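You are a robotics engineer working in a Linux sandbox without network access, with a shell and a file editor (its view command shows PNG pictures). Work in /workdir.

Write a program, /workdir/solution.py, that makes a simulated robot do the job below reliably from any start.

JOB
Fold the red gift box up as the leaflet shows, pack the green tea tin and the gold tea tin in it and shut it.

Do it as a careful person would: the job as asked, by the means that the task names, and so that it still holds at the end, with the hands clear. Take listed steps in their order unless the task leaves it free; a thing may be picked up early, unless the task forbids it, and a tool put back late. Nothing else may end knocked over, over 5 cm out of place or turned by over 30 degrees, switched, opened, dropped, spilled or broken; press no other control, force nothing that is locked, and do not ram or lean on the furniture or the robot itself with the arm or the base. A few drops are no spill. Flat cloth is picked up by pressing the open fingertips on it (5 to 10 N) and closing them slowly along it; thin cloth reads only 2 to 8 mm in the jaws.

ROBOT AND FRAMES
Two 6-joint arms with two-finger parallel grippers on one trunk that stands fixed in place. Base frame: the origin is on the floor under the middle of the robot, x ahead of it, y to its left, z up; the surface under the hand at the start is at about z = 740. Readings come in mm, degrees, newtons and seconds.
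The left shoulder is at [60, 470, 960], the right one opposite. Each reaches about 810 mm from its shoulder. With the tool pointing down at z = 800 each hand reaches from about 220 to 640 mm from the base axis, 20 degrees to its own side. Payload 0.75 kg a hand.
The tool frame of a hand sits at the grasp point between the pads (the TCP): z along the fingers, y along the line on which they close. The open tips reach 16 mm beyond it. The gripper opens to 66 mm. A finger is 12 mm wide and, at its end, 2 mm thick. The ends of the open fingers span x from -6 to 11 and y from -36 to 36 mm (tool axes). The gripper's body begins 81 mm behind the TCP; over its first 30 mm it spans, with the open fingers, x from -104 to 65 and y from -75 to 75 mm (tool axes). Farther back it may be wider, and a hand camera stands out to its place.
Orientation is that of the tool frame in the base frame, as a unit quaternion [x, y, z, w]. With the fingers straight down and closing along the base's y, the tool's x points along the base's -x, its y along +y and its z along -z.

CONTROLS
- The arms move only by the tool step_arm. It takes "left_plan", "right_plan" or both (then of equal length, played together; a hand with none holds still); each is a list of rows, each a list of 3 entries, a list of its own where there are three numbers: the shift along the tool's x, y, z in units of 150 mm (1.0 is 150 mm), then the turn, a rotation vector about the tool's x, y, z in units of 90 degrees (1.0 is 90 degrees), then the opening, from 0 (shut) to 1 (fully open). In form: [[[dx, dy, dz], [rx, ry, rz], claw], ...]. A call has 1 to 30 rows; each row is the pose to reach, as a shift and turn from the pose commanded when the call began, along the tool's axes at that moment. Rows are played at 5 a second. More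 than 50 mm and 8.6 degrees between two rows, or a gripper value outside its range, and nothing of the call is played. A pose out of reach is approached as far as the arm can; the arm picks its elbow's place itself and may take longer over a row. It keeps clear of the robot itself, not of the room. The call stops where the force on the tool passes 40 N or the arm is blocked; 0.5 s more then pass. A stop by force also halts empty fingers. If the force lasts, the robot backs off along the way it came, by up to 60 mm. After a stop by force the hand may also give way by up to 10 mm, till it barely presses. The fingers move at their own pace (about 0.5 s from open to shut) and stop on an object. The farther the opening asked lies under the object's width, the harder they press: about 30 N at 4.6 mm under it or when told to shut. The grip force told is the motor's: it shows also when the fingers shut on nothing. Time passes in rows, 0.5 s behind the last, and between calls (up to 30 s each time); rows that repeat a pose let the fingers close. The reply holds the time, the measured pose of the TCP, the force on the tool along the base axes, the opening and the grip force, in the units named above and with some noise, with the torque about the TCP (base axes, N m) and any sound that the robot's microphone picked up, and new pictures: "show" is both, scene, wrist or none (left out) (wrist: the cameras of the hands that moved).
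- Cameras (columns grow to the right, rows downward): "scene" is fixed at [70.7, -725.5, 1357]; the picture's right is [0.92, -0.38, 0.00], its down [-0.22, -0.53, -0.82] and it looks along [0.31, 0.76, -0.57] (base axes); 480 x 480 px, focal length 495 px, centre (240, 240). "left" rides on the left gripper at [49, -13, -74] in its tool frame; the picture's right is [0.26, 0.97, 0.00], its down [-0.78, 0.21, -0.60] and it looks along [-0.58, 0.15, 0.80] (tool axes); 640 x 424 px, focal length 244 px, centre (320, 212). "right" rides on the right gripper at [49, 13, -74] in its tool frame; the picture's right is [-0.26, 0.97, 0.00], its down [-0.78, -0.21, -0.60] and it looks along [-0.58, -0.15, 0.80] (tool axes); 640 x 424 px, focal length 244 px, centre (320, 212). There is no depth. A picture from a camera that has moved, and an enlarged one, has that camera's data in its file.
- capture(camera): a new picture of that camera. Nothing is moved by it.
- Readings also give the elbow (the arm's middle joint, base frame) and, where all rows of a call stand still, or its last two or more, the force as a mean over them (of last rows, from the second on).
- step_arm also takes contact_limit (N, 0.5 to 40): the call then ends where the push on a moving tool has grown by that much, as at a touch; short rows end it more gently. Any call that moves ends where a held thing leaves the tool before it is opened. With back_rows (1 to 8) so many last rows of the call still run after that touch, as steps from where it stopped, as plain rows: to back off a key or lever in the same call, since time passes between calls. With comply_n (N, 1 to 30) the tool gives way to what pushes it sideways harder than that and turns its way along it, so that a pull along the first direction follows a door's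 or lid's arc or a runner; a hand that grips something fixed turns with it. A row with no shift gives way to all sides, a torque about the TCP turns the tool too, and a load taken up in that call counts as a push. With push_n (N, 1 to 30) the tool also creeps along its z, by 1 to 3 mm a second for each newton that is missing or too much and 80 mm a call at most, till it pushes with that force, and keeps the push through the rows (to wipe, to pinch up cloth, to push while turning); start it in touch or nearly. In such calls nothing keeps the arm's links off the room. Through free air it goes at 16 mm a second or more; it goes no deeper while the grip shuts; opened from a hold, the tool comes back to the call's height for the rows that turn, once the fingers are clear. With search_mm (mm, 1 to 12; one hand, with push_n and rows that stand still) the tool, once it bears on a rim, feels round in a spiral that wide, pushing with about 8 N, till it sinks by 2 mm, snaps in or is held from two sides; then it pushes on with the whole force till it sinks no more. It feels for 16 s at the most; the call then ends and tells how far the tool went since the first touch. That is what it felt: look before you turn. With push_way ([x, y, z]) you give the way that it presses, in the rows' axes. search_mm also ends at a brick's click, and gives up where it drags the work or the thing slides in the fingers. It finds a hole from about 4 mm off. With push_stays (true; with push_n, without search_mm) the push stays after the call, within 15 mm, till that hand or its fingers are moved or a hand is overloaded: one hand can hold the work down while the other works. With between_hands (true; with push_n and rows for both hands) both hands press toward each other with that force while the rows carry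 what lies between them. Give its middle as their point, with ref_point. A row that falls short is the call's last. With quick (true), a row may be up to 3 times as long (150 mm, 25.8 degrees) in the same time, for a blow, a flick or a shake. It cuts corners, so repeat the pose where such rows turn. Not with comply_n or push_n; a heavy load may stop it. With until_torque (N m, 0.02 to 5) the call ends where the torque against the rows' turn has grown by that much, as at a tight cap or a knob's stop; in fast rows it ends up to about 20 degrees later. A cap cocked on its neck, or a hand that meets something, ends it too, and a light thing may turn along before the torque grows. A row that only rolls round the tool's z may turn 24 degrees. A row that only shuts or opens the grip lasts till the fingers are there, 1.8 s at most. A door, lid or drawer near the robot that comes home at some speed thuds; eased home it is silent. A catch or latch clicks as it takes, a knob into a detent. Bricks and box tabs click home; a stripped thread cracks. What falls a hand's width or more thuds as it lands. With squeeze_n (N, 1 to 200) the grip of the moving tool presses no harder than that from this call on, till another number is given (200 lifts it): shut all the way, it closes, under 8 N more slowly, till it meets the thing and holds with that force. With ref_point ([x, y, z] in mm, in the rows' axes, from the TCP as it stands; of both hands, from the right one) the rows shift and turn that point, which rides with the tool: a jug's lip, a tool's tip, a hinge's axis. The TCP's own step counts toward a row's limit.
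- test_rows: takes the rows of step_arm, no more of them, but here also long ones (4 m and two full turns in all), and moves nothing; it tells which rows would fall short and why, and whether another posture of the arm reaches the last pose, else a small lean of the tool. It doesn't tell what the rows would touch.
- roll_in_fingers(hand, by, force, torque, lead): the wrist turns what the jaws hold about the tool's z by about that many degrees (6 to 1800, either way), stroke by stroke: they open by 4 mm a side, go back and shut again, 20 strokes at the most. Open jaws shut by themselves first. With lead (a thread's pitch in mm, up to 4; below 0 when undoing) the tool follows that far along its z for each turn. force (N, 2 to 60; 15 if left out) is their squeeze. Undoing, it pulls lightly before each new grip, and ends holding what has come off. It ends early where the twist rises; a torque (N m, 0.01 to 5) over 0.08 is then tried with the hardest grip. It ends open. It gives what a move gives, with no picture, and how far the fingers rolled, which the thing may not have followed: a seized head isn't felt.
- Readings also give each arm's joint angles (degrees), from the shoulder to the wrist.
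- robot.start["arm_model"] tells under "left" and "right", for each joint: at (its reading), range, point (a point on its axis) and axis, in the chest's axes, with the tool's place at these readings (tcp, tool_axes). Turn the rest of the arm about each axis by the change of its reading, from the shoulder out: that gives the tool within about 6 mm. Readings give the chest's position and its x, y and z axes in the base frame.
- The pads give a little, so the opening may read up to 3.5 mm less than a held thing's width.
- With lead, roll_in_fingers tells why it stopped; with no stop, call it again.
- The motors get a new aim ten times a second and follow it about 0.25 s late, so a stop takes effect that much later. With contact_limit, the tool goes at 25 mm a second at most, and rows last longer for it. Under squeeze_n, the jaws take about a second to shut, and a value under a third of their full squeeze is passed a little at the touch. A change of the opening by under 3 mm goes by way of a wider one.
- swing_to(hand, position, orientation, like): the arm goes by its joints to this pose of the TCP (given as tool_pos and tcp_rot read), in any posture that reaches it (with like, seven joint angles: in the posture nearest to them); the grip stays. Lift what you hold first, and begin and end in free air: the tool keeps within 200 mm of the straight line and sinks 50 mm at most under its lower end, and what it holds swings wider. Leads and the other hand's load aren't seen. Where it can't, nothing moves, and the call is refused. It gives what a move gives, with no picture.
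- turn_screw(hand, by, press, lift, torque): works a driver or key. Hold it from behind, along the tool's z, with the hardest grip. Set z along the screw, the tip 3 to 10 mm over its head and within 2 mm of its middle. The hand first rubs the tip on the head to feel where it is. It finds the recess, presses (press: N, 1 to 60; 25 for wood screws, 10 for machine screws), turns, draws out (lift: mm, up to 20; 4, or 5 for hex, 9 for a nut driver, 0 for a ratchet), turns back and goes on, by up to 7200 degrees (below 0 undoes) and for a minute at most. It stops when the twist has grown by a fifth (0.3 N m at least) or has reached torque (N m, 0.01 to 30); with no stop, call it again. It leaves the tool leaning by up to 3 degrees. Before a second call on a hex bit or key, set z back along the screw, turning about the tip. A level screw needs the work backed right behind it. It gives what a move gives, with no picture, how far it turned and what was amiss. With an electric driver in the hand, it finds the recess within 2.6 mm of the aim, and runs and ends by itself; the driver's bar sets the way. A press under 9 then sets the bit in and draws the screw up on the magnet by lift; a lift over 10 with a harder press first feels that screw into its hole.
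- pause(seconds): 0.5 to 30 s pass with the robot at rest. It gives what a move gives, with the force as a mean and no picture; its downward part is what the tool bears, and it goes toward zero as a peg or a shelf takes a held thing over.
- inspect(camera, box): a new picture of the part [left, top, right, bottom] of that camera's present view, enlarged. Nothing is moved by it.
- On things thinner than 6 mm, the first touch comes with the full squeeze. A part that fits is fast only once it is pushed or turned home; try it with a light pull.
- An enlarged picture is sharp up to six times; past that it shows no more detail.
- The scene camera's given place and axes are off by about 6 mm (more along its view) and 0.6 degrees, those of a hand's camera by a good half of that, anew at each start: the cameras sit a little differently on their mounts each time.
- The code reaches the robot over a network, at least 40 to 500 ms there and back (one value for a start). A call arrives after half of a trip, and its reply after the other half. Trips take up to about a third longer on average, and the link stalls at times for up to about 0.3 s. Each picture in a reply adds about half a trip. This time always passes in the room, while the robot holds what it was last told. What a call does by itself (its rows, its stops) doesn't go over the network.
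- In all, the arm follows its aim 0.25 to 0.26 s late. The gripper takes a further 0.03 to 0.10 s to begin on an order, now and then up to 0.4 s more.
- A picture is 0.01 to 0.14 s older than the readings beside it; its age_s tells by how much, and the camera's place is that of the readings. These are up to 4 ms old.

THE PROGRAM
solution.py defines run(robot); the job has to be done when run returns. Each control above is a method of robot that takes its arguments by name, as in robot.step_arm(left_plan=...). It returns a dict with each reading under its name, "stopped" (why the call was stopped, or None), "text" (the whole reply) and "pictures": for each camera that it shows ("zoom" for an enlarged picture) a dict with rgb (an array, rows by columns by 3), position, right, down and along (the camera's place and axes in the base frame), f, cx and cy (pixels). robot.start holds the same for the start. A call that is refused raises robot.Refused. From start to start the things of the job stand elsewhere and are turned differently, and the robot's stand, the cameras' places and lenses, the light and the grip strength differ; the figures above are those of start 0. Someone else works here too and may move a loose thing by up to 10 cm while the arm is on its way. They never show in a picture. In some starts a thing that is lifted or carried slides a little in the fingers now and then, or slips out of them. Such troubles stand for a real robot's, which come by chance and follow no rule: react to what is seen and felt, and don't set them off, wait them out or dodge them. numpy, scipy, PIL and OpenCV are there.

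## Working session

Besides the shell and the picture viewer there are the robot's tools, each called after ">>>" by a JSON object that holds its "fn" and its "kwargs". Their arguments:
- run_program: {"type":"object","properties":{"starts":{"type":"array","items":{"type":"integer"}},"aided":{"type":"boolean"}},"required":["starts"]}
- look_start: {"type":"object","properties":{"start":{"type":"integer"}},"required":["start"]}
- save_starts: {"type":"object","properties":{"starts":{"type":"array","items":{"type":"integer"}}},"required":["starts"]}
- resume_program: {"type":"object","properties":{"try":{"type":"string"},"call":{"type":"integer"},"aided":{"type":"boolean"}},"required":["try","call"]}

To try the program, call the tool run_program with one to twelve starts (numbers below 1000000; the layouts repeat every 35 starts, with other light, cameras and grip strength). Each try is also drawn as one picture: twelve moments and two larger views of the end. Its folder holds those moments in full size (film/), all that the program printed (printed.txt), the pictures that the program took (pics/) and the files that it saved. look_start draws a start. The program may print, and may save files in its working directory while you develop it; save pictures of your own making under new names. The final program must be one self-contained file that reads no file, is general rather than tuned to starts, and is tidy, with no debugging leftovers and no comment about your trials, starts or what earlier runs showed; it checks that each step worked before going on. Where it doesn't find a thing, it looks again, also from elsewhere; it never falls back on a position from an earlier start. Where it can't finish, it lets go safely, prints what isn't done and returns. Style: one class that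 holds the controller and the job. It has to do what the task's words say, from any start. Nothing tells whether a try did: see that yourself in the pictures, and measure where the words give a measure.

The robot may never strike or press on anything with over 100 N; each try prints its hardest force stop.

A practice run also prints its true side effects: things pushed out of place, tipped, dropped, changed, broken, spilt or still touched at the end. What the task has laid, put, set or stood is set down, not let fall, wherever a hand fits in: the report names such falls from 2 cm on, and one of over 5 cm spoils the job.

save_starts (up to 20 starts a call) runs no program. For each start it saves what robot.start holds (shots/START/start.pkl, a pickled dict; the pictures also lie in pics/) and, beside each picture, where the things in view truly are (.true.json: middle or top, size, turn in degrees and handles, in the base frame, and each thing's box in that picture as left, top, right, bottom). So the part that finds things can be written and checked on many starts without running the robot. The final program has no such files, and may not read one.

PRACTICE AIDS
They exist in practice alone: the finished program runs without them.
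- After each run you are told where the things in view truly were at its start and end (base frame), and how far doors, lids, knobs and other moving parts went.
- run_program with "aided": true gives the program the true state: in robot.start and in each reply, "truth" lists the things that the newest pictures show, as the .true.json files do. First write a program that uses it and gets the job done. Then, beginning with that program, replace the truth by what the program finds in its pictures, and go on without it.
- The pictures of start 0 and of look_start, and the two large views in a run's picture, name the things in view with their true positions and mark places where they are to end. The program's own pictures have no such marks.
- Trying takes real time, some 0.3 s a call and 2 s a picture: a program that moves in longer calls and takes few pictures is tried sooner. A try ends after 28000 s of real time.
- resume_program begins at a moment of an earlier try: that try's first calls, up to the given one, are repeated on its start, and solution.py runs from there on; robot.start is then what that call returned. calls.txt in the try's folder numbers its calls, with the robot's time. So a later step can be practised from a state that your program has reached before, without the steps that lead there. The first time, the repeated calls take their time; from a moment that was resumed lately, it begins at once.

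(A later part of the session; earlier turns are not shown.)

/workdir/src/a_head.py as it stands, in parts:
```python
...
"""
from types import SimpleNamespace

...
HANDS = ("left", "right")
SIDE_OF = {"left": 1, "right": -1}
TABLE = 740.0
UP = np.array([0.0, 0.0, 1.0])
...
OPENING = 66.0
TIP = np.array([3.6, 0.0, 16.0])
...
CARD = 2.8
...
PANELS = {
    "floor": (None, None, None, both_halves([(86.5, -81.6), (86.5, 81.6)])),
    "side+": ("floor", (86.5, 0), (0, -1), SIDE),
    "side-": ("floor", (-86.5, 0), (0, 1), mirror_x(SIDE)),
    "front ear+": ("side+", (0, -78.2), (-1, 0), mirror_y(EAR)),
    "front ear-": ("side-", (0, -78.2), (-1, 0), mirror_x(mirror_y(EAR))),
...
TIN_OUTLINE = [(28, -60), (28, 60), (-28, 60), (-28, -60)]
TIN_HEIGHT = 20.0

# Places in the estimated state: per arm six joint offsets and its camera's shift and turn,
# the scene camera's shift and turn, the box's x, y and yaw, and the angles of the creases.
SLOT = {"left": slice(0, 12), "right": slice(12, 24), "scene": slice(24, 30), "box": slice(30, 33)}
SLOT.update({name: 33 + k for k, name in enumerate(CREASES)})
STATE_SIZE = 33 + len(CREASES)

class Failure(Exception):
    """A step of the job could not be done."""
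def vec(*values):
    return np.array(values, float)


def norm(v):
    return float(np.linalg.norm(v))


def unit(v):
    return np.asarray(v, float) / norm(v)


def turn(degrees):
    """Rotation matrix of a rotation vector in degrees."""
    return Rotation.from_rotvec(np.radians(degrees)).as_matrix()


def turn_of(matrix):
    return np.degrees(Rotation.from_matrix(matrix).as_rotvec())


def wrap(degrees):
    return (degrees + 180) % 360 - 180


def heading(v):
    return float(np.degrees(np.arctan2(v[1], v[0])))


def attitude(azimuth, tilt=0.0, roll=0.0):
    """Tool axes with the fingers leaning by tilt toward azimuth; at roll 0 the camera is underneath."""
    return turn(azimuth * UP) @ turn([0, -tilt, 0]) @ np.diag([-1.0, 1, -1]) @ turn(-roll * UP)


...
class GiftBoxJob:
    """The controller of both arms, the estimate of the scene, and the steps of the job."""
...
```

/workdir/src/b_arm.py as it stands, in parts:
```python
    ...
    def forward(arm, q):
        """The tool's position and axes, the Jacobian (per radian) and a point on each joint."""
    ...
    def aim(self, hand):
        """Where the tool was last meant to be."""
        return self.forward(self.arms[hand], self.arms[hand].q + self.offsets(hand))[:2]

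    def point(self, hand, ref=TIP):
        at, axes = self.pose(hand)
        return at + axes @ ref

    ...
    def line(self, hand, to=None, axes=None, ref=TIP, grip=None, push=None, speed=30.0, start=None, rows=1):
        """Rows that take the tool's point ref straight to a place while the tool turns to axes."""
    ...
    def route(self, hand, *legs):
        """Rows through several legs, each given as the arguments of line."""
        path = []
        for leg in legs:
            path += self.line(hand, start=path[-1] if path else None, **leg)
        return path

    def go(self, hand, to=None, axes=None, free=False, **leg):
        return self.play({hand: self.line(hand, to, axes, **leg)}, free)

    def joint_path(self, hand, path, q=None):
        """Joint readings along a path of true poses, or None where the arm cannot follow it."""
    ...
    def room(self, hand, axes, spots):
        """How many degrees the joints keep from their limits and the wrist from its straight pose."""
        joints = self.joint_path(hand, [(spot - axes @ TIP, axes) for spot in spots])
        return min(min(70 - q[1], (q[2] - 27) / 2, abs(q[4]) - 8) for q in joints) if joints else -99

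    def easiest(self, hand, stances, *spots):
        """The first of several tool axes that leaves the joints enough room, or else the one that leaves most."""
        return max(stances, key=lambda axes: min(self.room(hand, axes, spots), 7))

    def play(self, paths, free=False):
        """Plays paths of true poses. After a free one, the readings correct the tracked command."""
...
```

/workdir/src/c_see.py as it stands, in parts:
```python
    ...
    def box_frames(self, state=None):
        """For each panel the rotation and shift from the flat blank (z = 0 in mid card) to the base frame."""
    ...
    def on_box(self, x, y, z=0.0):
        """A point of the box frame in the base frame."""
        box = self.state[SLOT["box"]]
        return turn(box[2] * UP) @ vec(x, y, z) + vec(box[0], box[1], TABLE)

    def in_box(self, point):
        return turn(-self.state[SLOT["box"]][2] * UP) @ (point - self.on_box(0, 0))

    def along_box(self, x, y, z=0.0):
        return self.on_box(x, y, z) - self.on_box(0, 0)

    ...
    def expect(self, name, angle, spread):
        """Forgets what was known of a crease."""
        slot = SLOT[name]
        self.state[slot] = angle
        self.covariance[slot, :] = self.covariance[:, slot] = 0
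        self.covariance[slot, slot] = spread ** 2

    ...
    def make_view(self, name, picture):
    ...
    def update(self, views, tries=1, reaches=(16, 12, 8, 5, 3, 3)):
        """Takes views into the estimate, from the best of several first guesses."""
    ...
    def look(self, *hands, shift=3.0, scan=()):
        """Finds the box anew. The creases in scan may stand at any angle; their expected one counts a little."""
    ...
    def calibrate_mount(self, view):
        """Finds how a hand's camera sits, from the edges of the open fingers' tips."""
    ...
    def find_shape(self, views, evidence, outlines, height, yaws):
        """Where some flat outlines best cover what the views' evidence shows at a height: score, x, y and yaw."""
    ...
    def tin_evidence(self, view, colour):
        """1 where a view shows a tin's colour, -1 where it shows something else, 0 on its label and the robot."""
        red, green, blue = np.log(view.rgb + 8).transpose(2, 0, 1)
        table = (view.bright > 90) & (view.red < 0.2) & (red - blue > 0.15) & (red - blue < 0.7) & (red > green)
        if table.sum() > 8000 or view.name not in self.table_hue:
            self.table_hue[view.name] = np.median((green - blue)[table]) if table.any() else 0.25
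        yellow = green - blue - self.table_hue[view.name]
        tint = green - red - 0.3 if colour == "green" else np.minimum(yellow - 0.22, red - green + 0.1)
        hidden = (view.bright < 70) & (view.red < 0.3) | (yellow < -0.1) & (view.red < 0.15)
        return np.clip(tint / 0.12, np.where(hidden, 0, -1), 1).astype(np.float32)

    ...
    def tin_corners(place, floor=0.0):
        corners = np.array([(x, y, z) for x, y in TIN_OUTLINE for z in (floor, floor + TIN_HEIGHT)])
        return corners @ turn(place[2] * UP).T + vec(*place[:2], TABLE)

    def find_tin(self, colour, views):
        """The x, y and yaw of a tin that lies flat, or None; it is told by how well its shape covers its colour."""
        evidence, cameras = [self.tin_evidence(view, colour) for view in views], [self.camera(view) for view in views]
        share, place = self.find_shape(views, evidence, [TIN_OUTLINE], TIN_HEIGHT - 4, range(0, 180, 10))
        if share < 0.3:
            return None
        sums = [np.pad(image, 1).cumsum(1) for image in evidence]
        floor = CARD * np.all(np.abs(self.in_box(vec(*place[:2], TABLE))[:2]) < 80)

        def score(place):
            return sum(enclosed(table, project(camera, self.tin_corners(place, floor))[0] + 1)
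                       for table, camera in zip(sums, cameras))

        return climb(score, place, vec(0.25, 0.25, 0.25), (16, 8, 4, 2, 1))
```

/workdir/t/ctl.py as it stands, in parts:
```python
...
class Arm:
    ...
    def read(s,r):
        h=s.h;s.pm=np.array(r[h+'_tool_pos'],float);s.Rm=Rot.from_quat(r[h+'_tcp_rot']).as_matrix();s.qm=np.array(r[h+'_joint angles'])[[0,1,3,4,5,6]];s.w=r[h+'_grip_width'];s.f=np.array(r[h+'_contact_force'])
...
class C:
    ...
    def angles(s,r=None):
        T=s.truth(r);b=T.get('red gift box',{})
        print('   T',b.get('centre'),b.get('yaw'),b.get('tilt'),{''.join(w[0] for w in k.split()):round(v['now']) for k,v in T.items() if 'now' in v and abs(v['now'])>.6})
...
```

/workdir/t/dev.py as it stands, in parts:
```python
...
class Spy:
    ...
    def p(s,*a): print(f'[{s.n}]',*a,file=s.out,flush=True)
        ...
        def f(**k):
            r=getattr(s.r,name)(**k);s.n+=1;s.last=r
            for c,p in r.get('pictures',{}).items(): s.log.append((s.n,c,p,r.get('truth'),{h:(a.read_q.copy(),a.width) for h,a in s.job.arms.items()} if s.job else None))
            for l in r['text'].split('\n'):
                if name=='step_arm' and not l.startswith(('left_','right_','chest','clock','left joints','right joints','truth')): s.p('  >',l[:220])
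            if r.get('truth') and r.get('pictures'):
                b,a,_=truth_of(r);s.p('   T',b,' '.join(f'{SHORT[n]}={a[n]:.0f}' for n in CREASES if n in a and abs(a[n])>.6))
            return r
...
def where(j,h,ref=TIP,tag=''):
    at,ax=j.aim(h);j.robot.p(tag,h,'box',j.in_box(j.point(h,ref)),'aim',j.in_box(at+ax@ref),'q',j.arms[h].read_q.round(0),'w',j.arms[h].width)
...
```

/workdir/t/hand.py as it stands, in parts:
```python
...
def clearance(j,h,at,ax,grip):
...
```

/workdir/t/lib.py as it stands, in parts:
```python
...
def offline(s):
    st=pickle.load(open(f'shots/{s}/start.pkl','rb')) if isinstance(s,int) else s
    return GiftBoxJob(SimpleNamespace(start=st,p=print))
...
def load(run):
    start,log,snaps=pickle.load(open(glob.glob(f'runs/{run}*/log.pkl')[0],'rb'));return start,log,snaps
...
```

```bash
cd /workdir && cat > src/d_fold.py <<'E'

    # ------------------------------------------------------------------ hands at the box

    def on_panel(self, name, x, y, z=-CARD / 2, **angles):
        """A point of a panel, given on the flat blank, with that panel's crease or others at some angles."""
        state = self.state.copy()
        for key, angle in angles.items():
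            state[SLOT[name if key == "angle" else key]] = angle
        axes, at = self.box_frames(state)[name]
        return at + axes @ vec(x, y, z)

    def stance(self, camera_side, lean_x=0.0, lean_y=0.0):
        """Tool axes with the fingers leaning toward the box's x and y, and the camera to a side."""
        fingers = unit(self.along_box(np.tan(np.radians(lean_x)), np.tan(np.radians(lean_y)), -1))
        closing = unit(np.cross(fingers, self.along_box(*camera_side)))
        return np.c_[np.cross(closing, fingers), closing, fingers]

    def inward(self, hand):
        return 1 if hand == self.front_hand else -1

    def leaning(self, hand, lean, lean_x=0.0):
        """Closing across the box, coming in from the hand's own end, with the camera on top."""
        return self.stance((0, self.inward(hand)), lean_x, self.inward(hand) * lean)

    def across(self, lean):
        """Closing along the box, leaning toward the lid, with the camera toward the robot."""
        return self.stance((-self.far, 0), 0, lean)

    def behind(self, hand, lean):
        """Closing across the box, coming in from the hand's own end, with the camera underneath."""
        return self.stance((0, -self.inward(hand)), 0, self.inward(hand) * lean)

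    @staticmethod
    def fingertip(axes, toward=None, width=OPENING):
        """The lowest point of the tip of the finger that lies toward a direction, or of the shut fingers."""
        y = 0 if toward is None else np.sign(axes[:, 1] @ toward) * width / 2
        return TIP + vec(-4.9 * np.clip(axes[2, 0] * 10, -1, 1), y, 1)

    def rise(self, hand, height):
        """Legs that take off the push and lift the fingers to a height over the table."""
        at, axes = self.aim(hand)
        tip = at + axes @ TIP
        return [dict(push=0 * UP, rows=1 + bool(self.arms[hand].push.any())),
                dict(to=vec(*tip[:2], max(tip[2], TABLE + height)), speed=16)]

    def over(self, hand, to, axes, ref=TIP, grip=None, height=85.0):
        """Rows that rise, cross over at a height while the tool turns, and come down to a place."""
        legs, above = self.rise(hand, height), vec(*to[:2], max(to[2], TABLE + height))
        rolls = [self.joints_for(hand, above - axes @ ref, axes)[5], self.arms[hand].q[5]]
        if abs(rolls[0] - rolls[1]) > 150:
            legs.append(dict(axes=axes @ turn((rolls[0] - rolls[1]) / 2 * ROLL_SENSE * UP)))
        return self.route(hand, *legs, dict(to=above, axes=axes, ref=ref, grip=grip, rows=3),
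                          dict(to=to, ref=ref, speed=15))

    def move_over(self, hand, to, axes, ref=TIP, grip=None, height=85.0):
        self.play({hand: self.over(hand, to, axes, ref, grip, height)}, True)

    def stand_back(self, height=85.0):
        """Takes both hands to where they see the box from its two ends."""
        self.play({hand: self.over(hand, self.on_box(0, y, 170), self.leaning(hand, 40), grip=1, height=height)
                   for hand, y in ((self.front_hand, -150), (self.lid_hand, 290))}, True)

    def press(self, hand, spot, force):
        """Rows that set the shut fingers down on a spot and push."""
        return self.route(hand, dict(to=spot, ref=self.fingertip(self.aim(hand)[1]), speed=4),
                          dict(push=-force * UP, rows=3))

    def hold(self, hand, y, axes, force=18.0):
        """Pins the card to the table on the box's middle line."""
        self.move_over(hand, self.on_box(0, y, 10), axes, self.fingertip(axes), 0)
        self.play({hand: self.press(hand, self.on_box(0, y, CARD), force)})

    def work(self, hand, path):
        """Plays rows of one hand; the other hand, which holds the card down, takes up their push."""
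        other = HANDS[1 - HANDS.index(hand)]
        pose, arm = self.aim(other), self.arms[other]
        self.play({hand: path, other: [(*pose, arm.grip, vec(*-push[:2], arm.push[2])) for *_, push in path]})

    def trace(self, hand, tip, legs):
        return self.route(hand, *[{"ref": tip, **leg} for leg in legs])

    # ------------------------------------------------------------------ folding

    def pry(self, hand, edge, hinge, axes, to, force=9.0):
        """Raises a flat panel by the friction of a finger that presses on its edge."""
        out = self.along_box(*unit(np.subtract(edge, hinge)))
        tip = self.fingertip(axes, out)
        self.move_over(hand, self.on_box(*edge, 25) + 6 * out, axes, tip, 1)
        self.look(hand, shift=1.5)
        edge, hinge = self.on_box(*edge), self.on_box(*hinge)
        radius = norm(edge - hinge)
        legs = [dict(to=edge + 4 * out + 8 * UP, speed=12), dict(to=edge + 4 * out, speed=4, push=-3 * UP),
                dict(to=edge, push=-force * out - 3 * UP, rows=5)]
        for angle in np.radians(np.linspace(4, to, 8)):
            radial = out * np.cos(angle) + UP * np.sin(angle)
            legs.append(dict(to=hinge + radius * radial, speed=4, push=UP - force * radial))
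        legs.append(dict(to=edge + 9 * out + radius * np.sin(angle) * UP, speed=10, push=0 * UP))
        self.work(hand, self.trace(hand, tip, legs))

    def swing(self, hand, edge, hinge, axes, start, to, wait):
        """Folds a raised panel far over with the inner face of a finger, so that it stands when let go."""
        edge, hinge = self.on_box(*edge), self.on_box(*hinge)
        out, radius, legs = unit(edge - hinge), norm(edge - hinge), []
        tip = self.fingertip(axes, out, OPENING / 2)
        for angle in np.linspace(start, to, int((to - start) / 12) + 2):
            radial = out * np.cos(np.radians(angle)) + UP * np.sin(np.radians(angle))
            outside = np.cross(radial, np.cross(out, UP))
            spot = hinge + CARD / 2 * (UP + outside) + radius * radial - 9 * (UP if angle < 90 else radial)
            spot[2] = max(spot[2], TABLE + 1.5)
            legs.append(dict(to=spot, speed=7, rows=1 if legs else 2,
                             push=-5 * radial * np.clip((85 - angle) / 25, 0, 1) - outside * np.clip(angle / 35, 1, 6)))
        self.move_over(hand, legs[0]["to"] + 8 * out + 15 * UP, axes, tip, 0.5, 35 + 0.6 * start)
        legs.insert(0, dict(to=legs[0]["to"] + 7 * out, speed=10))
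        self.work(hand, self.trace(hand, tip, legs + [dict(push=-4 * out - 10 * UP, rows=3)] * bool(wait)))
        if wait:
            self.robot.pause(seconds=wait)
        way_out = ((-0.54, 0.68), (-0.24, 0.87), (0.18, 0.98), (0.22, 1.6)) if wait else ((1, 0.75), (1, 1.7))
        self.work(hand, self.trace(hand, tip, [dict(to=hinge + radius * (x * out + z * UP), push=0 * UP, speed=10)
                                               for x, z in way_out]))

    def fold_up(self, hand, name, y, to, wait):
        """Folds a side wall or a wing of the lid; the finger works on it at y."""
        hinge, edge = PANELS[name][1][0], max((x for x, _ in PANELS[name][3]), key=abs)
        side = np.sign(edge)
        axes = self.easiest(hand, [self.leaning(hand, lean, -4 * side) for lean in (36, 32, 28, 39, 42)],
                            self.on_box(edge - 25 * side, y), self.on_box(35 * side, y, 20))
        if self.angle(name) < 8:
            self.pry(hand, (edge, y), (hinge, y), axes, 2000 / abs(edge - hinge))
            self.expect(name, 10, 5)
        y += 10 * np.sign(y)
        self.swing(hand, (edge, y), (hinge, y), axes, self.angle(name), to, wait)

    def fold_side(self, side, attempt):
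        self.hold(self.lid_hand, -36, self.leaning(self.lid_hand, 40))
        self.fold_up(self.front_hand, "side" + side, -40, 158 + 3 * attempt, 12)
        for name, angle in (("side", 91), ("front ear", -28), ("back ear", -30)):
            self.expect(name + side, angle, 8)

    def fold_ear(self, hand, name, to):
        """Swings an ear in with low pushes, which leave the side standing: first one finger, then the other."""
        side, end = np.sign(PANELS[name][3][0])
        out, start = self.along_box(side, 0), self.angle(name)

        def spot(angle, radius=46, height=10):
            return self.on_panel(name, side * (86.5 + height), end * (78.2 + radius), angle=angle)

        axes = self.easiest(hand, [self.leaning(hand, lean) for lean in (32, 28, 36, 40, 44, 25)],
                            self.on_box(112 * side, 35 * end, 10), self.on_box(15 * side, 70 * end, 10))
        outer, inner = self.fingertip(axes, out, 50), self.fingertip(axes, -out)
        self.move_over(hand, spot(start - 10), axes, outer, 50 / OPENING)
        legs = [dict(to=spot(angle), speed=7) for angle in np.linspace(start, 112, 9)]
        legs += [dict(to=spot(angle, radius), speed=10) for angle, radius in ((85, 46), (55, 50), (32, 58))]
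        legs += [dict(to=spot(40, 58), ref=inner, grip=1, speed=10, rows=4)]
        legs += [dict(to=spot(angle, 42), ref=inner, speed=7) for angle in np.linspace(60, to, 9)] + [dict(rows=10)]
        legs += [dict(to=spot(angle, 42), ref=inner, speed=10) for angle in np.linspace(to, 65, 6)[1:]]
        self.play({hand: self.trace(hand, outer, legs)})
        self.expect(name, 90, 8)

    def fold_ears(self, end, attempt):
        hand, other = (self.front_hand, self.lid_hand)[::1 if end == "front" else -1]
        self.hold(other, 20 if end == "front" else 10, self.leaning(other, 30 if end == "front" else 22))
        for side in self.sides:
            if self.angle(f"{end} ear{side}") < 80:
                self.fold_ear(hand, f"{end} ear{side}", 168 + 3 * attempt)
            self.expect("side" + side, self.angle("side" + side) - 3, 5)

    def right_sides(self, attempt):
        """Presses the sides upright again, which the work on the ears leaves leaning out."""
        hand, axes = self.front_hand, self.leaning(self.front_hand, 30)
        self.hold(self.lid_hand, 34, self.leaning(self.lid_hand, 22), 20)
        for side in self.sides:
            sign = int(side + "1")
            tip = self.fingertip(axes, self.along_box(sign, 0))
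            self.move_over(hand, self.on_box(112 * sign, -45, 40), axes, tip, 1)
            self.work(hand, self.trace(hand, tip, [
                dict(to=self.on_box((86 - 3 * attempt) * sign, -45, 40), speed=6, push=self.along_box(-3 * sign, 0)),
                dict(rows=10), dict(to=self.on_box(104 * sign, -45, 40), speed=8, push=0 * UP)]))
            self.expect("side" + side, 91, 4)

    def roll_rows(self, keys):
        """Rows that lead the inner wall with a fingertip through keys like those of ROLL."""
        def spot(key):
            place = self.on_panel("inner", 0, -141.4 - key[3], front=key[0], top=key[1], inner=key[2])
            return np.maximum(place, [-np.inf, -np.inf, TABLE + 3])

        path, width = [], self.arms[self.front_hand].grip * OPENING
        for a, b in zip(keys, keys[1:]):
            count = int(max(norm(spot(a) - spot(b)) / 5, abs(a[4] - b[4]) / 4, abs(a[5] - b[5]) / 10)) + 1
            for key in np.linspace(a, b, count + 1)[1:]:
                axes, width = self.across(key[4]), key[5] if abs(key[5] - width) > 3.1 else width
                path.append((spot(key) - axes @ self.fingertip(axes, self.along_box(0, 1), width), axes,
                             width / OPENING, self.along_box(0, *key[6:])))
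        return path

    def roll_front(self, attempt):
        """Raises the front wall and rolls its top and the inner wall over the ears."""
        hand = self.front_hand
        self.hold(self.lid_hand, 44, self.leaning(self.lid_hand, 30), 22)
        self.pry(hand, (0, -193.3), (0, -138), self.across(6), 55, 8 + attempt)
        axes = self.across(36)
        tip = self.fingertip(axes)
        self.move_over(hand, self.on_box(0, -204, 10), axes, tip, 0, 50)
        self.play({hand: self.trace(hand, tip, [dict(to=self.on_box(0, -201, 3), speed=4),
                                                dict(to=self.on_box(0, -186, 3), speed=5)])})
        self.work(hand, self.roll_rows(ROLL))
        self.play({hand: self.route(hand, dict(to=self.on_box(0, -72, 24), axes=self.across(-5), rows=2, push=-2 * UP),
                                    dict(grip=0, rows=5))})
        for _ in range(3):
            self.play({hand: self.route(hand, dict(to=self.on_box(0, -76, 24), axes=self.across(12), rows=5),
                                        dict(axes=self.across(-5), rows=5))})
            if self.arms[hand].width < 10.5:
                break
        self.go(hand, grip=0.5, push=0 * UP, rows=3)
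        for name, angle in (("front", 90), ("top", 78), ("inner", 101)):
            self.expect(name, angle, 3)
        for side in self.sides:
            self.expect("front ear" + side, 90, 0.5)

    def seat_front(self, attempt):
        """Presses on the rolled wall till its tabs click into the floor."""
        hand, x = self.front_hand, (0, 45, -45)[attempt]
        self.move_over(hand, self.on_box(x, -77.5, 68), self.across(0), grip=0)
        self.play({hand: self.press(hand, self.on_box(x, -77.5, 56), 14 + 4 * attempt)})
        self.robot.pause(seconds=0.5)
        for name, angle in (("front", 89.5), ("top", 83), ("inner", 96.3)):
            self.expect(name, angle, 0.7)

    def carry_tray(self, place):
        """Slides the tray over the table by its front wall."""
        hand = self.front_hand
        self.move_over(hand, self.on_box(0, -78, 29), self.across(0), grip=0.5)
        self.go(hand, grip=0, rows=5)
        if not 5 < self.arms[hand].width < 12:
            raise Failure("the front wall is not in the fingers")
        self.state[SLOT["box"]] = place
        self.go(hand, self.on_box(0, -78, 30), self.across(0), speed=15)
        self.go(hand, grip=0.5, rows=4)

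    def fold_wing(self, side, attempt):
        self.hold(self.front_hand, 220, self.across(33))
        self.fold_up(self.lid_hand, "wing" + side, 230, 170, 2 + 6 * attempt)
        self.expect("wing" + side, 99, 8)

    def fold_flap(self, attempt):
        """Folds the flap so far only that it will later spring against the inner wall and keep the lid shut."""
        self.hold(self.front_hand, 190, self.across(22))
        if self.angle("flap") < 8:
            self.pry(self.lid_hand, (0, 332.7), (0, 287.7), self.across(-12), 45)
            self.expect("flap", 10, 5)
        self.swing(self.lid_hand, (0, 332.7), (0, 287.7), self.across(-35), self.angle("flap"), 118 + 5 * attempt, 0)
        self.expect("flap", 60, 8)

    def lift_lid(self, to=55):
        """Takes the lid by its flap and creases it, so that it stays clear of the table."""
        hand, flap = self.lid_hand, self.angle("flap")

        def grip_at(lid, bend=0.0, along=22):
            return dict(to=self.on_panel("flap", 0, 287.7 + along, 0, lid=lid, flap=flap + bend),
                        axes=self.across(lid + flap + bend - 90), speed=12)

        self.move_over(hand, grip_at(0, along=70)["to"], grip_at(0)["axes"], grip=0.45)
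        self.play({hand: self.route(hand, grip_at(0), dict(grip=0, rows=4),
                                    *[grip_at(part * to, -15 * part) for part in np.linspace(0.1, 1, 10)],
                                    dict(rows=10), *[grip_at(to - back) for back in (10, 20, 30)])})
        self.play({hand: self.route(hand, dict(grip=0.6, rows=4), grip_at(to - 30, along=80))})
        self.expect("lid", 20, 6)

    def on_lid(self, back, total, along, gap=0.0):
        """A point over the lid's outer face, with the back wall and the lid at angles to the table."""
        return self.on_panel("lid", 0, 134.7 + along, -CARD / 2 - gap, back=back, lid=total - back)

    def raise_back(self, attempt):
        """Wedges a finger under the lid and raises the back wall by a push next to the crease between them."""
        hand, tip = self.lid_hand, TIP + [-4.9, 0, 1]
        self.hold(self.front_hand, -5, self.leaning(self.front_hand, 15), 22)
        if self.angle("back") + self.angle("lid") < 15:
            self.lift_lid()
            self.look(hand, shift=1.5, scan=["lid"])
            if self.angle("back") + self.angle("lid") < 12:
                raise Failure("the lid is still flat")
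        self.move_over(hand, self.on_box(0, 335, 60), self.behind(hand, 46), tip, 0, 140)
        legs = [dict(to=self.on_box(0, 300, 24), speed=12)]
        legs += [dict(to=self.on_lid(0, total, np.interp(total, [20, 72], [132, 105])), speed=8 + total / 12,
                      axes=self.behind(hand, min(52, 44 + total / 5))) for total in np.linspace(10, 72, 10)]
        legs += [dict(to=self.on_lid(0, 78, 40), speed=10)]
        legs += [dict(to=self.on_lid(back, max(78, back + 30), 40), speed=5,
                      push=2 * self.along_box(0, -np.sin(np.radians(back)), np.cos(np.radians(back))))
                 for back in range(0, 85, 6)]
        self.work(hand, self.trace(hand, tip, legs))
        self.robot.pause(seconds=8)
        self.work(hand, self.trace(hand, tip, [
            dict(to=self.on_lid(35, 62, 40), speed=8, push=0 * UP, axes=self.behind(hand, 68)),
            dict(to=self.on_box(0, 230, 75))]))
        self.expect("back", 42, 8)
        self.expect("lid", 24, 8)

    def shut_lid(self, attempt):
        """Swings the lid over the tray, tucks the flap in behind the front wall and presses the lid home."""
        front, rear, tip = self.front_hand, self.lid_hand, TIP + [0, 0, 1]
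        back, lid = self.angle("back"), self.angle("lid")

        def push_lid(back, total, along=45):
            lean = np.interp(total, [90, 160], [68, 42])
            return dict(to=self.on_lid(back, total, along, abs(4.9 * np.sin(np.radians(total + lean)))), speed=5,
                        axes=self.behind(rear, lean), push=self.along_box(0, -2))

        def push_flap(total, flap, force=0.0, gap=0.0):
            return dict(to=self.on_panel("flap", 0, 307.7, -CARD / 2 - 1 - gap, back=90, lid=total - 90, flap=flap),
                        speed=12 if gap else 4, push=self.along_box(0, force))

        self.move_over(front, self.on_box(0, -100, 40), self.leaning(front, 40), grip=1)
        self.go(front, self.on_box(0, -83, 40), ref=TIP + [4.9, 0, 1], speed=4)
        self.move_over(rear, self.on_box(0, 270, 90), self.behind(rear, 68), tip, 0, 140)
        self.go(rear, self.on_lid(back, back + lid, 45, 15), ref=tip, free=True)
        self.work(rear, self.trace(rear, tip, [push_lid(angle, angle + 28) for angle in np.linspace(back, 90, 5)]
                                   + [push_lid(90, total, 55) for total in (128, 138, 148)]))
        self.play({front: self.route(front, dict(to=self.on_box(0, -115, 45), push=0 * UP, speed=12),
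                                     dict(to=self.on_box(0, -125, 125), axes=self.across(50), grip=0))}, True)
        self.expect("back", 90, 1)
        self.expect("lid", 60, 4)
        self.look(front, shift=2)
        total, flap = 90 + self.angle("lid"), self.angle("flap")
        if total < 140:
            raise Failure("the lid has not come down")
        self.play({front: self.trace(front, tip, [push_flap(total, flap, gap=12), push_flap(total, flap + 2),
                                                  push_flap(total + 3, flap + 10)])})
        self.play({rear: self.route(rear, dict(to=self.point(rear) + self.along_box(0, 15, 12), push=0 * UP, speed=10),
                                    dict(to=self.on_box(0, 102, 75), speed=15), dict(to=self.on_box(0, 98, 40), speed=15),
                                    dict(to=self.on_box(0, 84, 44), ref=TIP + [-4.9, 0, 1], speed=4))})
        self.play({front: self.trace(front, tip, [
            push_flap(total + 3, 85, 2), push_flap(156, 100, 3), push_flap(160, 106, 3), push_flap(169, 105, 3),
            dict(to=self.on_box(0, -92, 68), push=0 * UP, speed=6), dict(to=self.on_box(0, -92, 110)),
            dict(to=self.on_box(0, -45, 110)), dict(to=self.on_box(0, -48, 57), speed=5), dict(push=-3 * UP, rows=3)])})
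        self.robot.pause(seconds=10)
        self.play({front: self.route(front, *self.rise(front, 100)),
                   rear: self.route(rear, dict(rows=8), dict(to=self.on_box(0, 110, 50), speed=5))})
        for name, angle in (("back", 88), ("lid", 92), ("flap", 88)):
            self.expect(name, angle, 4)
E
python3 - <<'E'
s=open('/workdir/src/a_head.py').read()
s=s.replace('''# Places in the estimated''','''# The roll of the front wall. Each key: the angles of front wall, top and inner wall, the fingertip's distance
# from the inner wall's crease, the hand's lean, its opening, and its push toward the lid and upward.
ROLL = np.array([(0, 3, 4, 44, 36, 0, 0, 0), (6, 9, 14, 44, 36, 0, 1, 1), (25, 12, 14, 39, 42, 0, 1, 1),
                 (45, 12, 12, 37, 45, 54, 1, 1), (60, 12, 10, 37, 45, 54, 1, 1), (75, 12, 10, 37, 45, 54, 1, 1),
                 (90, 14, 10, 37, 45, 54, 1, 0), (90, 33, 22, 38, 45, 57, 1, -2), (90, 60, 30, 36, 36, 56, 1, -3),
                 (90, 75, 45, 35, 20, 43, 1, -3), (90, 80, 68, 34, 0, 31, 1, -2)], float)

# Places in the estimated''')
open('/workdir/src/a_head.py','w').write(s)
E
cat > t/a.py <<'E'
exec(open('t/lib.py').read())
j=offline(4)
for h in HANDS:
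    a=j.arms[h];print(a.q.round(0));A=j.forward(a,a.q)[1];B=j.forward(a,a.q+[0,0,0,0,0,10])[1];print(turn_of(A.T@B),a.points[0],a.axes)
E
python3 t/a.py
```

```text
[42. 15. 80.  0. 85. 42.]
[ -0.  -0. -10.] [ 59.7 469.9 911.8] [[ 0.   0.  -1. ]
 [ 0.7  0.7  0. ]
 [ 0.7  0.7  0. ]
 [-0.7  0.7  0.1]
 [ 0.7  0.7 -0. ]
 [ 0.  -0.   1. ]]
[52. 18. 76. -0. 87. 52.]
[ 0.  0. 10.] [  60.1 -470.1  911.9] [[ 0.   0.   1. ]
 [-0.8  0.6  0. ]
 [-0.8  0.6  0. ]
 [ 0.6  0.8 -0.1]
 [-0.8  0.6 -0. ]
 [-0.  -0.  -1. ]]
```

```bash
cd /workdir && python3 - <<'E'
s=open('src/d_fold.py').read()
a=s.index("        legs, above = self.rise(hand, height)");b=s.index("    def move_over(")
s=s[:a]+'''        above = vec(*to[:2], max(to[2], TABLE + height))
        for roll in (0, 90, -90):
            path = self.route(hand, *self.rise(hand, height), dict(axes=self.aim(hand)[1] @ turn(roll * UP)),
                              dict(to=above, axes=axes, ref=ref, grip=grip, rows=3), dict(to=to, ref=ref, speed=15))
            if self.joint_path(hand, path):
                break
        return path

'''+s[b:]
open('src/d_fold.py','w').write(s)
s=open('src/c_see.py').read()
s=s.replace('''        return np.clip(tint / 0.12, np.where(hidden, 0, -1), 1).astype(np.float32)''','''        return np.clip(tint / 0.12, np.where(hidden, 0, np.where(view.red > 0.3, -0.2, -1)), 1).astype(np.float32)''')
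s=s.replace("        if share < 0.3:","        if share < 0.42:")
open('src/c_see.py','w').write(s)
E
cat > src/e_pack.py <<'E'

    # ------------------------------------------------------------------ the tins

    def hand_for(self, colour):
        """The hand on whose side of the box a tin lies."""
        return self.front_hand if self.in_box(vec(*self.tins[colour][:2], TABLE))[1] < 0 else self.lid_hand

    def tin_stance(self, hand, place, lean):
        """Closing across a tin, leaning along it away from the shoulder."""
        outward = heading(place[:2] - self.arms[hand].points[0][:2])
        return attitude(outward + wrap(2 * (place[2] + 90 - outward)) / 2, lean)

    def seek_tins(self, colours):
        """Looks over the table at both sides of the box, from one place after another."""
        for x, y, azimuth in ((440, 330, 0), (540, 300, 0), (330, 330, 0), (420, 430, 0), (440, 170, 0)):
            self.play({hand: self.over(hand, vec(x, side * y, TABLE + 250), attitude(azimuth, 8), grip=1, height=250)
                       for hand, side in SIDE_OF.items()}, True)
            views = [self.take(name) for name in (*HANDS, "scene")]
            for colour in list(colours):
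                place = self.find_tin(colour, views)
                if place is not None:
                    self.tins[colour], colours = place, set(colours) - {colour}
            if not colours:
                return
        raise Failure(f"the {' and the '.join(colours)} tin cannot be found")

    def close_in(self, colour, heights, lean, height=85.0):
        """Brings a hand down over a tin, looking at it from each height in turn, and again if it has been moved."""
        left_to_do = list(heights)
        for _ in range(len(heights) + 4):
            hand, place = self.hand_for(colour), self.tins[colour]
            axes = self.tin_stance(hand, place, lean)
            to = vec(*place[:2], TABLE + left_to_do[0]) + 0.3 * (left_to_do[0] - 30) * axes[:, 0] * [1, 1, 0]
            self.move_over(hand, to, axes, grip=1, height=height if len(left_to_do) == len(heights) else 0)
            found, height = self.find_tin(colour, [self.take(hand)]), 85.0
            if found is None:
                self.seek_tins([colour])
                left_to_do, height = list(heights), 250.0
                continue
            self.tins[colour] = found
            steady = norm(found[:2] - place[:2]) < 20 and abs(wrap(2 * (found[2] - place[2]))) < 30
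            left_to_do = left_to_do[1:] if steady else list(heights)
            if not left_to_do:
                return hand
        raise Failure(f"the {colour} tin does not keep its place")

    def slide_tin(self, colour, to):
        """Slides a tin over the table under the shut fingers."""
        hand = self.close_in(colour, [90], 20)
        spot, to = vec(*self.tins[colour][:2], TABLE + TIN_HEIGHT), vec(*to, TABLE + TIN_HEIGHT)
        axes = self.aim(hand)[1]
        tip = self.fingertip(axes)
        self.move_over(hand, spot + 10 * UP, axes, tip, 0)
        self.play({hand: self.press(hand, spot, 8)})
        self.play({hand: self.route(hand, dict(to=to, ref=tip, speed=8), dict(rows=2), *self.rise(hand, 0))})
        self.tins[colour][:2] = to[:2]
        self.close_in(colour, [90], 20)

    def pick_tin(self, colour, lean):
        hand = self.close_in(colour, [90, 34], lean)
        place = self.tins[colour]
        spot, axes = vec(*place[:2], TABLE + GRASP_HEIGHT), self.tin_stance(hand, place, lean)
        self.go(hand, spot + 22 * UP, axes, free=True, rows=2)
        self.go(hand, spot, speed=5)
        if self.point(hand)[2] > spot[2] + 6:
            raise Failure(f"a finger has landed on the {colour} tin")
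        self.go(hand, grip=0, rows=4)
        if not 50 < self.arms[hand].width < 59:
            self.go(hand, grip=1, rows=3)
            raise Failure(f"the {colour} tin is not in the fingers")
        return hand

    def pack_tin(self, colour, attempt):
        """Lays a tin on the box's floor: the one from beyond the lid in the half that is nearer to the robot."""
        lean = 18 if self.hand_for(colour) == self.front_hand else 12
        hand = self.pick_tin(colour, lean)
        x = SLOT_X * self.far * self.inward(hand)
        height, axes = 75 if hand == self.front_hand else 240, self.behind(hand, lean)
        self.move_over(hand, self.on_box(x, 0, 72), axes, height=height)
        self.go(hand, self.on_box(x, 0, CARD + GRASP_HEIGHT), speed=7)
        self.go(hand, grip=61 / OPENING, rows=4)
        self.go(hand, self.on_box(x, 0, 40), speed=5)
        self.go(hand, self.on_box(x, -15 * self.inward(hand), 100), speed=15)
        self.go(hand, grip=1, rows=2)
        found = self.find_tin(colour, [self.take(hand)])
        if found is not None:
            self.tins[colour] = found
        self.play({hand: self.over(hand, self.on_box(0, -200 * self.inward(hand), height + 20), axes, height=height)}, True)

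    def packed(self, colour):
        """Whether a tin lies clear of the walls, and of where wings and flap will come."""
        corners = np.array([self.in_box(corner) for corner in self.tin_corners(self.tins[colour])])
        return np.abs(corners[:, 0]).max() < 74 and -69 < corners[:, 1].min() and corners[:, 1].max() < 79
E
cat > src/f_job.py <<'E'

    # ------------------------------------------------------------------ the job

    def survey(self):
        """Finds the blank, calibrates arms and cameras on it, and finds the tins."""
        views = [self.scene] + [self.make_view(hand, self.robot.start["pictures"][hand]) for hand in HANDS]
        mounted = {view.name: self.calibrate_mount(view) for view in views[1:]}
        outlines = [panel[3] for panel in PANELS.values()]
        share, self.state[SLOT["box"]] = self.find_shape(views, [view.card for view in views], outlines, 0, range(0, 360, 3))
        self.update(views[:1])
        middle = self.on_box(0, 65)[1] / 2
        for k, (x, y, z, azimuth, tilt, roll) in enumerate(SURVEY):
            self.play({hand: self.line(hand, vec(x, side * y + middle, z), attitude(side * azimuth, tilt, side * roll))
                       for hand, side in SIDE_OF.items()}, True)
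            for hand in HANDS:
                view = self.take(hand)
                mounted[hand] = mounted[hand] or self.calibrate_mount(view)
                if k == 0:
                    self.update([view], 8, (40, 28, 18, 12, 8, 5, 3, 3))
                else:
                    self.update([view])
        self.far = 1 if self.along_box(1, 0)[0] > 0 else -1
        self.sides = "+-"[::self.far]
        self.front_hand, self.lid_hand = HANDS[::-self.far]
        self.seek_tins(["green", "gold"])

    def place_at(self, x, y):
        """A place for the box, square to the robot, y from the middle toward the front hand."""
        return vec(x, y * SIDE_OF[self.front_hand], self.state[SLOT["box"]][2] + wrap(90 - 90 * self.far - self.state[SLOT["box"]][2]))

    def drag_blank(self, place):
        """Slides the flat blank over the table under the fingers of both hands."""
        start, grips = self.state[SLOT["box"]].copy(), {}

        def spot(y, part):
            x0, y0, yaw = start + part * (place - start)
            return turn(yaw * UP) @ vec(0, y, 0) + vec(x0, y0, TABLE + CARD)

        for hand, ys in ((self.front_hand, (-70, -110)), (self.lid_hand, (90, 140, 190, 240))):
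            choices = [(y, attitude(-90 * SIDE_OF[hand], lean)) for y in ys for lean in (20, 35, 10)]
            y, axes = max(choices, key=lambda choice: min(7, self.room(hand, choice[1], [spot(choice[0], part) for part in (0, 0.5, 1)])))
            grips[hand] = y
            self.hold(hand, y, axes, 12)
        count = 2 + int(max(norm(spot(y, 1) - spot(y, 0)) for y in grips.values()) / 8)
        self.play({hand: self.trace(hand, self.fingertip(self.aim(hand)[1]),
                                    [dict(to=spot(y, part)) for part in np.linspace(0, 1, count)])
                   for hand, y in grips.items()})
        self.state[SLOT["box"]] = place

    def withdraw(self):
        """Lifts both hands off whatever they touch."""
        self.play({hand: self.route(hand, *self.rise(hand, 90)) for hand in HANDS}, True)

    def achieve(self, what, action, done, scan=(), height=85.0, tries=3):
        """Tries an action till a look from both hands shows that it is done."""
        for attempt in range(tries):
            if done():
                return
            try:
                action(attempt)
            except Failure as trouble:
                print(f"{what}: {trouble}")
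                self.withdraw()
            self.stand_back(height)
            self.look(*HANDS, scan=scan)
        if not done():
            raise Failure(what)

    def bring(self, how, place):
        def there():
            miss = self.state[SLOT["box"]] - place
            return norm(miss[:2]) < 12 and abs(miss[2]) < 4

        self.achieve("move the box", lambda attempt: how(place), there)

    def fold_tray(self):
        for side in self.sides:
            names = [part + side for part in ("side", "front ear", "back ear")]
            self.achieve("fold a side up", partial(self.fold_side, side), lambda: self.angle("side" + side) > 80, names)
        for end in ("front", "back"):
            ears = [f"{end} ear{side}" for side in self.sides]
            self.achieve(f"fold the {end} ears in", partial(self.fold_ears, end),
                         lambda: min(map(self.angle, ears)) > 80, ears + ["side+", "side-"])
        self.achieve("stand the sides upright", self.right_sides,
                     lambda: min(self.angle("side+"), self.angle("side-")) > 89, ["side+", "side-"])
        self.achieve("roll the front wall", self.roll_front, lambda: self.angle("front") > 82, ["front", "top", "inner"])
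        self.achieve("click the inner wall home", self.seat_front, lambda: self.heard.count("click") >= 2)

    def fold_lid(self):
        self.bring(self.carry_tray, self.place_at(self.work_x, 135))
        for side in self.sides:
            self.achieve("fold a wing up", partial(self.fold_wing, side), lambda: self.angle("wing" + side) > 93,
                         ["wing" + side])
        self.achieve("fold the flap up", self.fold_flap, lambda: self.angle("flap") > 50, ["flap"])
        self.achieve("raise the back wall", self.raise_back, lambda: self.angle("back") > 25, ["back", "lid"])

    def pack(self):
        self.bring(self.carry_tray, self.place_at(self.work_x, 0))
        for colour in ("green", "gold"):
            self.achieve(f"pack the {colour} tin", partial(self.pack_tin, colour), partial(self.packed, colour))

    def shut(self):
        self.achieve("shut the lid", self.shut_lid,
                     lambda: self.angle("back") > 80 and self.angle("back") + self.angle("lid") > 173, ["back", "lid", "flap"])
E
python3 - <<'E'
s=open('/workdir/src/a_head.py').read()
s=s.replace('''TIN_HEIGHT = 20.0
''','''TIN_HEIGHT = 20.0
GRASP_HEIGHT = 7.0
SLOT_X = 33.0

# Poses in which the hands are calibrated: x, y to the hand's own side, z, and the attitude's angles.
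SURVEY = [(350, 170, 940, -45, 10, 0), (400, 150, 860, -65, 35, -60), (400, 140, 860, -30, 30, 70)]
''').replace("from types import","from functools import partial\nfrom types import")
open('/workdir/src/a_head.py','w').write(s)
E
cat > t/dry2.py <<'E'
# offline dry run of the whole job: no pictures, perfect tracking
exec(open('t/lib.py').read());exec(open('t/hand.py').read())
import inspect
from scipy.spatial import cKDTree
TR=pickle.load(open('t/truth0.pkl','rb'))
class Dry(GiftBoxJob):
    check=False;holding=None
    def send(s,commands):
        for h in commands:
            a=s.arms[h];a.read_q=a.q.copy();a.width=66*a.grip or (54 if 'tin' in s.stack() else 8.4);a.read_pose=s.forward(a,a.q)[:2]
        s.rows.append(len(next(iter(commands.values()))));return True
    def stack(s): return '<'.join(f.function+(f':{f.lineno}' if 0 else '') for f in inspect.stack(0)[2:9] if f.function not in('<module>','play','work','go','move_over','<lambda>','achieve','whole','send'))
    def take(s,n): return None
    def look(s,*a,**k): pass
    def note(s,r):
        if not hasattr(s.arms['left'],'read_q'): GiftBoxJob.note(s,r)
    def find_tin(s,c,v):
        if inspect.stack(0)[1].function=='pack_tin': return vec(*s.on_box(33*s.far*s.inward(s.hand_for(c)),0)[:2],s.state[32])
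        return s.tins[c].copy()
    def seat_front(s,a): GiftBoxJob.seat_front(s,a);s.heard+='click click'
    def withdraw(s): raise RuntimeError(s.fail)
    def play(s,paths,*a,**k):
        q5=99;room=99;worst={}
        for h in paths:
            Q=s.joint_path(h,paths[h])
            if Q is None: s.fail=h+' '+s.stack();raise Failure('reach')
            Q=np.array(Q);q5=min(q5,np.abs(Q[:,4]).min());room=min(room,(70-Q[:,1]).min(),((Q[:,2]-27)/2).min(),(175-np.abs(Q[:,[3,5]])).min()/2)
        if q5<s.q5[0]: s.q5=(q5,s.stack())
        if room<s.rm[0]: s.rm=(room,s.stack())
        if s.check:
            for n in range(0,max(map(len,paths.values()))):
                Ps=[]
                for h in HANDS:
                    r=paths[h][min(n,len(paths[h])-1)] if h in paths else (*s.aim(h),s.arms[h].grip)
                    c,P=clearance(s,h,*r[:3]);Ps.append(P)
                    for col,pl in s.tins.items():
                        L=(P-vec(*pl[:2],750))@turn(pl[2]*UP);c[col,'any']=np.linalg.norm(np.maximum(abs(L)-[28,60,10],0),axis=1).min()
                    if s.check=='tins': c={k:v for k,v in c.items() if k[1]=='any' and 'tin' not in s.stack()}
                    for key,d in c.items(): worst[(h[0],)+key]=min(worst.get((h[0],)+key,99),d)
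                worst['hands',]=min(worst.get(('hands',),99),cKDTree(Ps[0]).query(Ps[1])[0].min()-8)
            bad={' '.join(k):round(d) for k,d in worst.items() if d<(3 if k[-1]=='finger' else 6)}
            bad={k:v for k,v in bad.items() if s.seen.get(k)!=v};s.seen.update(bad)
            if bad or (q5<10 and s.check!='tins'): print('   ',s.stack(),f'q5={q5:.0f}',bad)
        return GiftBoxJob.play(s,paths,*a,**k)
def dry_job(layout,box=None,check=False):
    st=pickle.load(open(f'shots/{layout}/start.pkl','rb'));t=TR[layout]
    j=Dry(SimpleNamespace(start=st,p=print,pause=lambda **k:None));j.check=check;j.rows=[];j.seen={};j.q5=(99,'');j.rm=(99,'')
    b=t['red gift box'];j.state[30:33]=box if box is not None else b['centre'][:2]+[b['yaw']]
    j.tins={c:vec(*t[c+' tea tin']['centre'][:2],t[c+' tea tin']['yaw']) for c in('green','gold')}
    j.far=1 if j.along_box(1,0)[0]>0 else -1;j.sides='+-'[::j.far];j.front_hand,j.lid_hand=HANDS[::-j.far]
    j.check=False;j.seek_tins(['green']);j.check=check;j.q5=(99,'')
    return j
def whole(j,*steps):
    try:
        for s in steps: s()
        return f'ok room {j.rm[0]:.0f} {j.rm[1]} | q5 {j.q5[0]:.0f} {j.q5[1]} | {sum(j.rows)/5+len(j.rows):.0f}s'
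    except (RuntimeError,Failure) as e: return f'FAIL {e} {getattr(j,"fail","")}'
E
cat > t/a.py <<'E'
exec(open('t/dry2.py').read())
j=dry_job(4,(400,45,180),True);j.work_x=400
print(whole(j,j.stand_back,j.fold_tray,j.fold_lid,j.pack,j.shut))
E
time python3 t/a.py
```

```text
    swing<fold_up<fold_side<fold_tray q5=33 {'hands': 0}
    swing<fold_up<fold_side<fold_tray q5=33 {'hands': 1}
    swing<fold_up<fold_side<fold_tray q5=20 {'hands': 0}
    swing<fold_up<fold_side<fold_tray q5=23 {'hands': 1}
    fold_ear<fold_ears<fold_tray q5=34 {'l front ear- finger': 0}
    fold_ear<fold_ears<fold_tray q5=21 {'l front ear+ finger': 0}
    fold_ear<fold_ears<fold_tray q5=33 {'r back ear- finger': 0}
    fold_ear<fold_ears<fold_tray q5=21 {'r back ear+ finger': 0}
    right_sides<fold_tray q5=26 {'r back ear- finger': 2}
    stand_back<fold_tray q5=27 {'r back ear+ finger': 2}
    pry<fold_up<fold_wing<fold_lid q5=48 {'hands': 0}
    swing<fold_up<fold_wing<fold_lid q5=40 {'hands': 1}
    swing<fold_up<fold_wing<fold_lid q5=40 {'hands': 3}
    stand_back<fold_lid q5=40 {'hands': 4}
    swing<fold_up<fold_wing<fold_lid q5=21 {'hands': 1}
    swing<fold_up<fold_wing<fold_lid q5=24 {'hands': 2}
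    raise_back<fold_lid q5=35 {'r lid cam': 0, 'r wing+ rail': 0, 'r wing- rail': 0, 'r flap finger': 0, 'r flap cam': 0}
    raise_back<fold_lid q5=35 {'r lid cam': 1, 'r flap rail': 0, 'r flap cam': 1, 'r flap wrist': 6}
    pick_tin<pack_tin<pack q5=18 {'l green any': 5}
    pick_tin<pack_tin<pack q5=18 {'l green any': 0}
    pack_tin<pack q5=53 {'l side- finger': 0}
    pick_tin<pack_tin<pack q5=32 {'r gold any': 5}
    pick_tin<pack_tin<pack q5=32 {'r gold any': 0}
    pack_tin<pack q5=51 {'r side+ finger': 0, 'r green any': 2}
    pack_tin<pack q5=51 {'r side+ finger': 1}
    shut_lid<shut q5=34 {'r lid finger': 0, 'r lid rail': 0, 'r lid cam': 0, 'r lid wrist': 0, 'r flap stalk': 0, 'r flap wrist': 0}
    shut_lid<shut q5=35 {'r lid cam': 1}
    shut_lid<shut q5=38 {'l flap finger': 0}
ok room 8 fold_ear<fold_ears<fold_tray | q5 18 pick_tin<pack_tin<pack | 605s
real	0m54.487s
user	0m53.925s
sys	0m0.245s
```

```bash
cd /workdir && cat > t/a.py <<'E'
exec(open('t/dry2.py').read())
import multiprocessing as mp
def one(a):
    x,y=a
    j=dry_job(4,(x,y,180));j.work_x=x
    return a,whole(j,j.stand_back,j.fold_tray)
def two(x):
    j=dry_job(4,(x,45,180));j.work_x=x
    for n in('side+','side-','front','top','inner','front ear+','front ear-','back ear+','back ear-'): j.expect(n,90,1)
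    return x,whole(j,j.stand_back,j.fold_lid,j.pack,j.shut)
with mp.Pool(2) as p:
    for r in p.imap(one,[(x,y) for x in(360,390,420,440) for y in(0,25,50,75,100,130)]): print(r)
    for r in p.imap(two,(360,380,400,420,440)): print(r)
E
time python3 t/a.py
```

```text
fold the back ears in: reach
fold a side up: reach
fold a side up: reach
fold a side up: reach
fold a side up: reach
fold a side up: reach
fold a side up: reach
fold a side up: reach
fold the back ears in: reach
fold a side up: reach
fold a side up: reach
fold the back ears in: reach
((360, 0), 'ok room 15 swing<fold_up<fold_side<fold_tray | q5 13 swing<fold_up<fold_side<fold_tray | 275s')
((360, 25), 'ok room 16 fold_ear<fold_ears<fold_tray<one<worker | q5 15 swing<fold_up<fold_side<fold_tray | 275s')
((360, 50), 'ok room 13 fold_ear<fold_ears<fold_tray<one<worker | q5 17 pry<fold_up<fold_side<fold_tray | 275s')
((360, 75), 'ok room 9 fold_ear<fold_ears<fold_tray<one<worker | q5 18 fold_ear<fold_ears<fold_tray<one | 275s')
((360, 100), 'ok room 7 fold_ear<fold_ears<fold_tray<one<worker | q5 18 fold_ear<fold_ears<fold_tray<one | 275s')
((360, 130), 'FAIL right hold<fold_side<fold_tray<one<worker right hold<fold_side<fold_tray<one<worker')
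((390, 0), 'ok room 10 swing<fold_up<fold_side<fold_tray | q5 16 swing<fold_up<fold_side<fold_tray | 275s')
((390, 25), 'ok room 11 fold_ear<fold_ears<fold_tray<one<worker | q5 17 swing<fold_up<fold_side<fold_tray | 275s')
((390, 50), 'ok room 8 fold_ear<fold_ears<fold_tray<one<worker | q5 18 swing<fold_up<fold_side<fold_tray | 275s')
((390, 75), 'ok room 6 fold_ear<fold_ears<fold_tray<one<worker | q5 20 swing<fold_up<fold_side<fold_tray | 275s')
((390, 100), 'FAIL right fold_ear<fold_ears<fold_tray<one<worker right fold_ear<fold_ears<fold_tray<one<worker')
((390, 130), 'FAIL right hold<fold_side<fold_tray<one right hold<fold_side<fold_tray<one')
((420, 0), 'ok room 4 swing<fold_up<fold_side<fold_tray | q5 18 swing<fold_up<fold_side<fold_tray | 275s')
((420, 25), 'ok room 6 swing<fold_up<fold_side<fold_tray | q5 19 swing<fold_up<fold_side<fold_tray | 275s')
((420, 50), 'ok room 3 fold_ear<fold_ears<fold_tray<one<worker | q5 20 swing<fold_up<fold_side<fold_tray | 275s')
((420, 75), 'FAIL right fold_ear<fold_ears<fold_tray<one<worker right fold_ear<fold_ears<fold_tray<one<worker')
((420, 100), 'FAIL right hold<fold_side<fold_tray<one right hold<fold_side<fold_tray<one')
((420, 130), 'FAIL right hold<fold_side<fold_tray<one right hold<fold_side<fold_tray<one')
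((440, 0), 'FAIL left pry<fold_up<fold_side<fold_tray left pry<fold_up<fold_side<fold_tray')
((440, 25), 'FAIL left swing<fold_up<fold_side<fold_tray left swing<fold_up<fold_side<fold_tray')
((440, 50), 'FAIL right fold_ear<fold_ears<fold_tray<one<worker right fold_ear<fold_ears<fold_tray<one<worker')
((440, 75), 'FAIL right hold<fold_side<fold_tray<one<worker right hold<fold_side<fold_tray<one<worker')
((440, 100), 'FAIL right hold<fold_side<fold_tray<one right hold<fold_side<fold_tray<one')
((440, 130), 'FAIL right hold<fold_side<fold_tray<one right hold<fold_side<fold_tray<one')
(360, 'ok room 8 shut_lid<shut<two<worker | q5 18 swing<fold_up<fold_wing<fold_lid | 338s')
(380, 'ok room 10 shut_lid<shut<two<worker | q5 18 pick_tin<pack_tin<pack<two | 338s')
(400, 'ok room 10 pack_tin<pack<two<worker | q5 18 pick_tin<pack_tin<pack<two | 338s')
(420, 'ok room 6 pack_tin<pack<two<worker | q5 18 pick_tin<pack_tin<pack<two | 338s')
(440, 'ok room 1 pack_tin<pack<two<worker | q5 18 pick_tin<pack_tin<pack<two | 338s')
real	0m54.633s
user	1m41.552s
sys	0m0.449s
```

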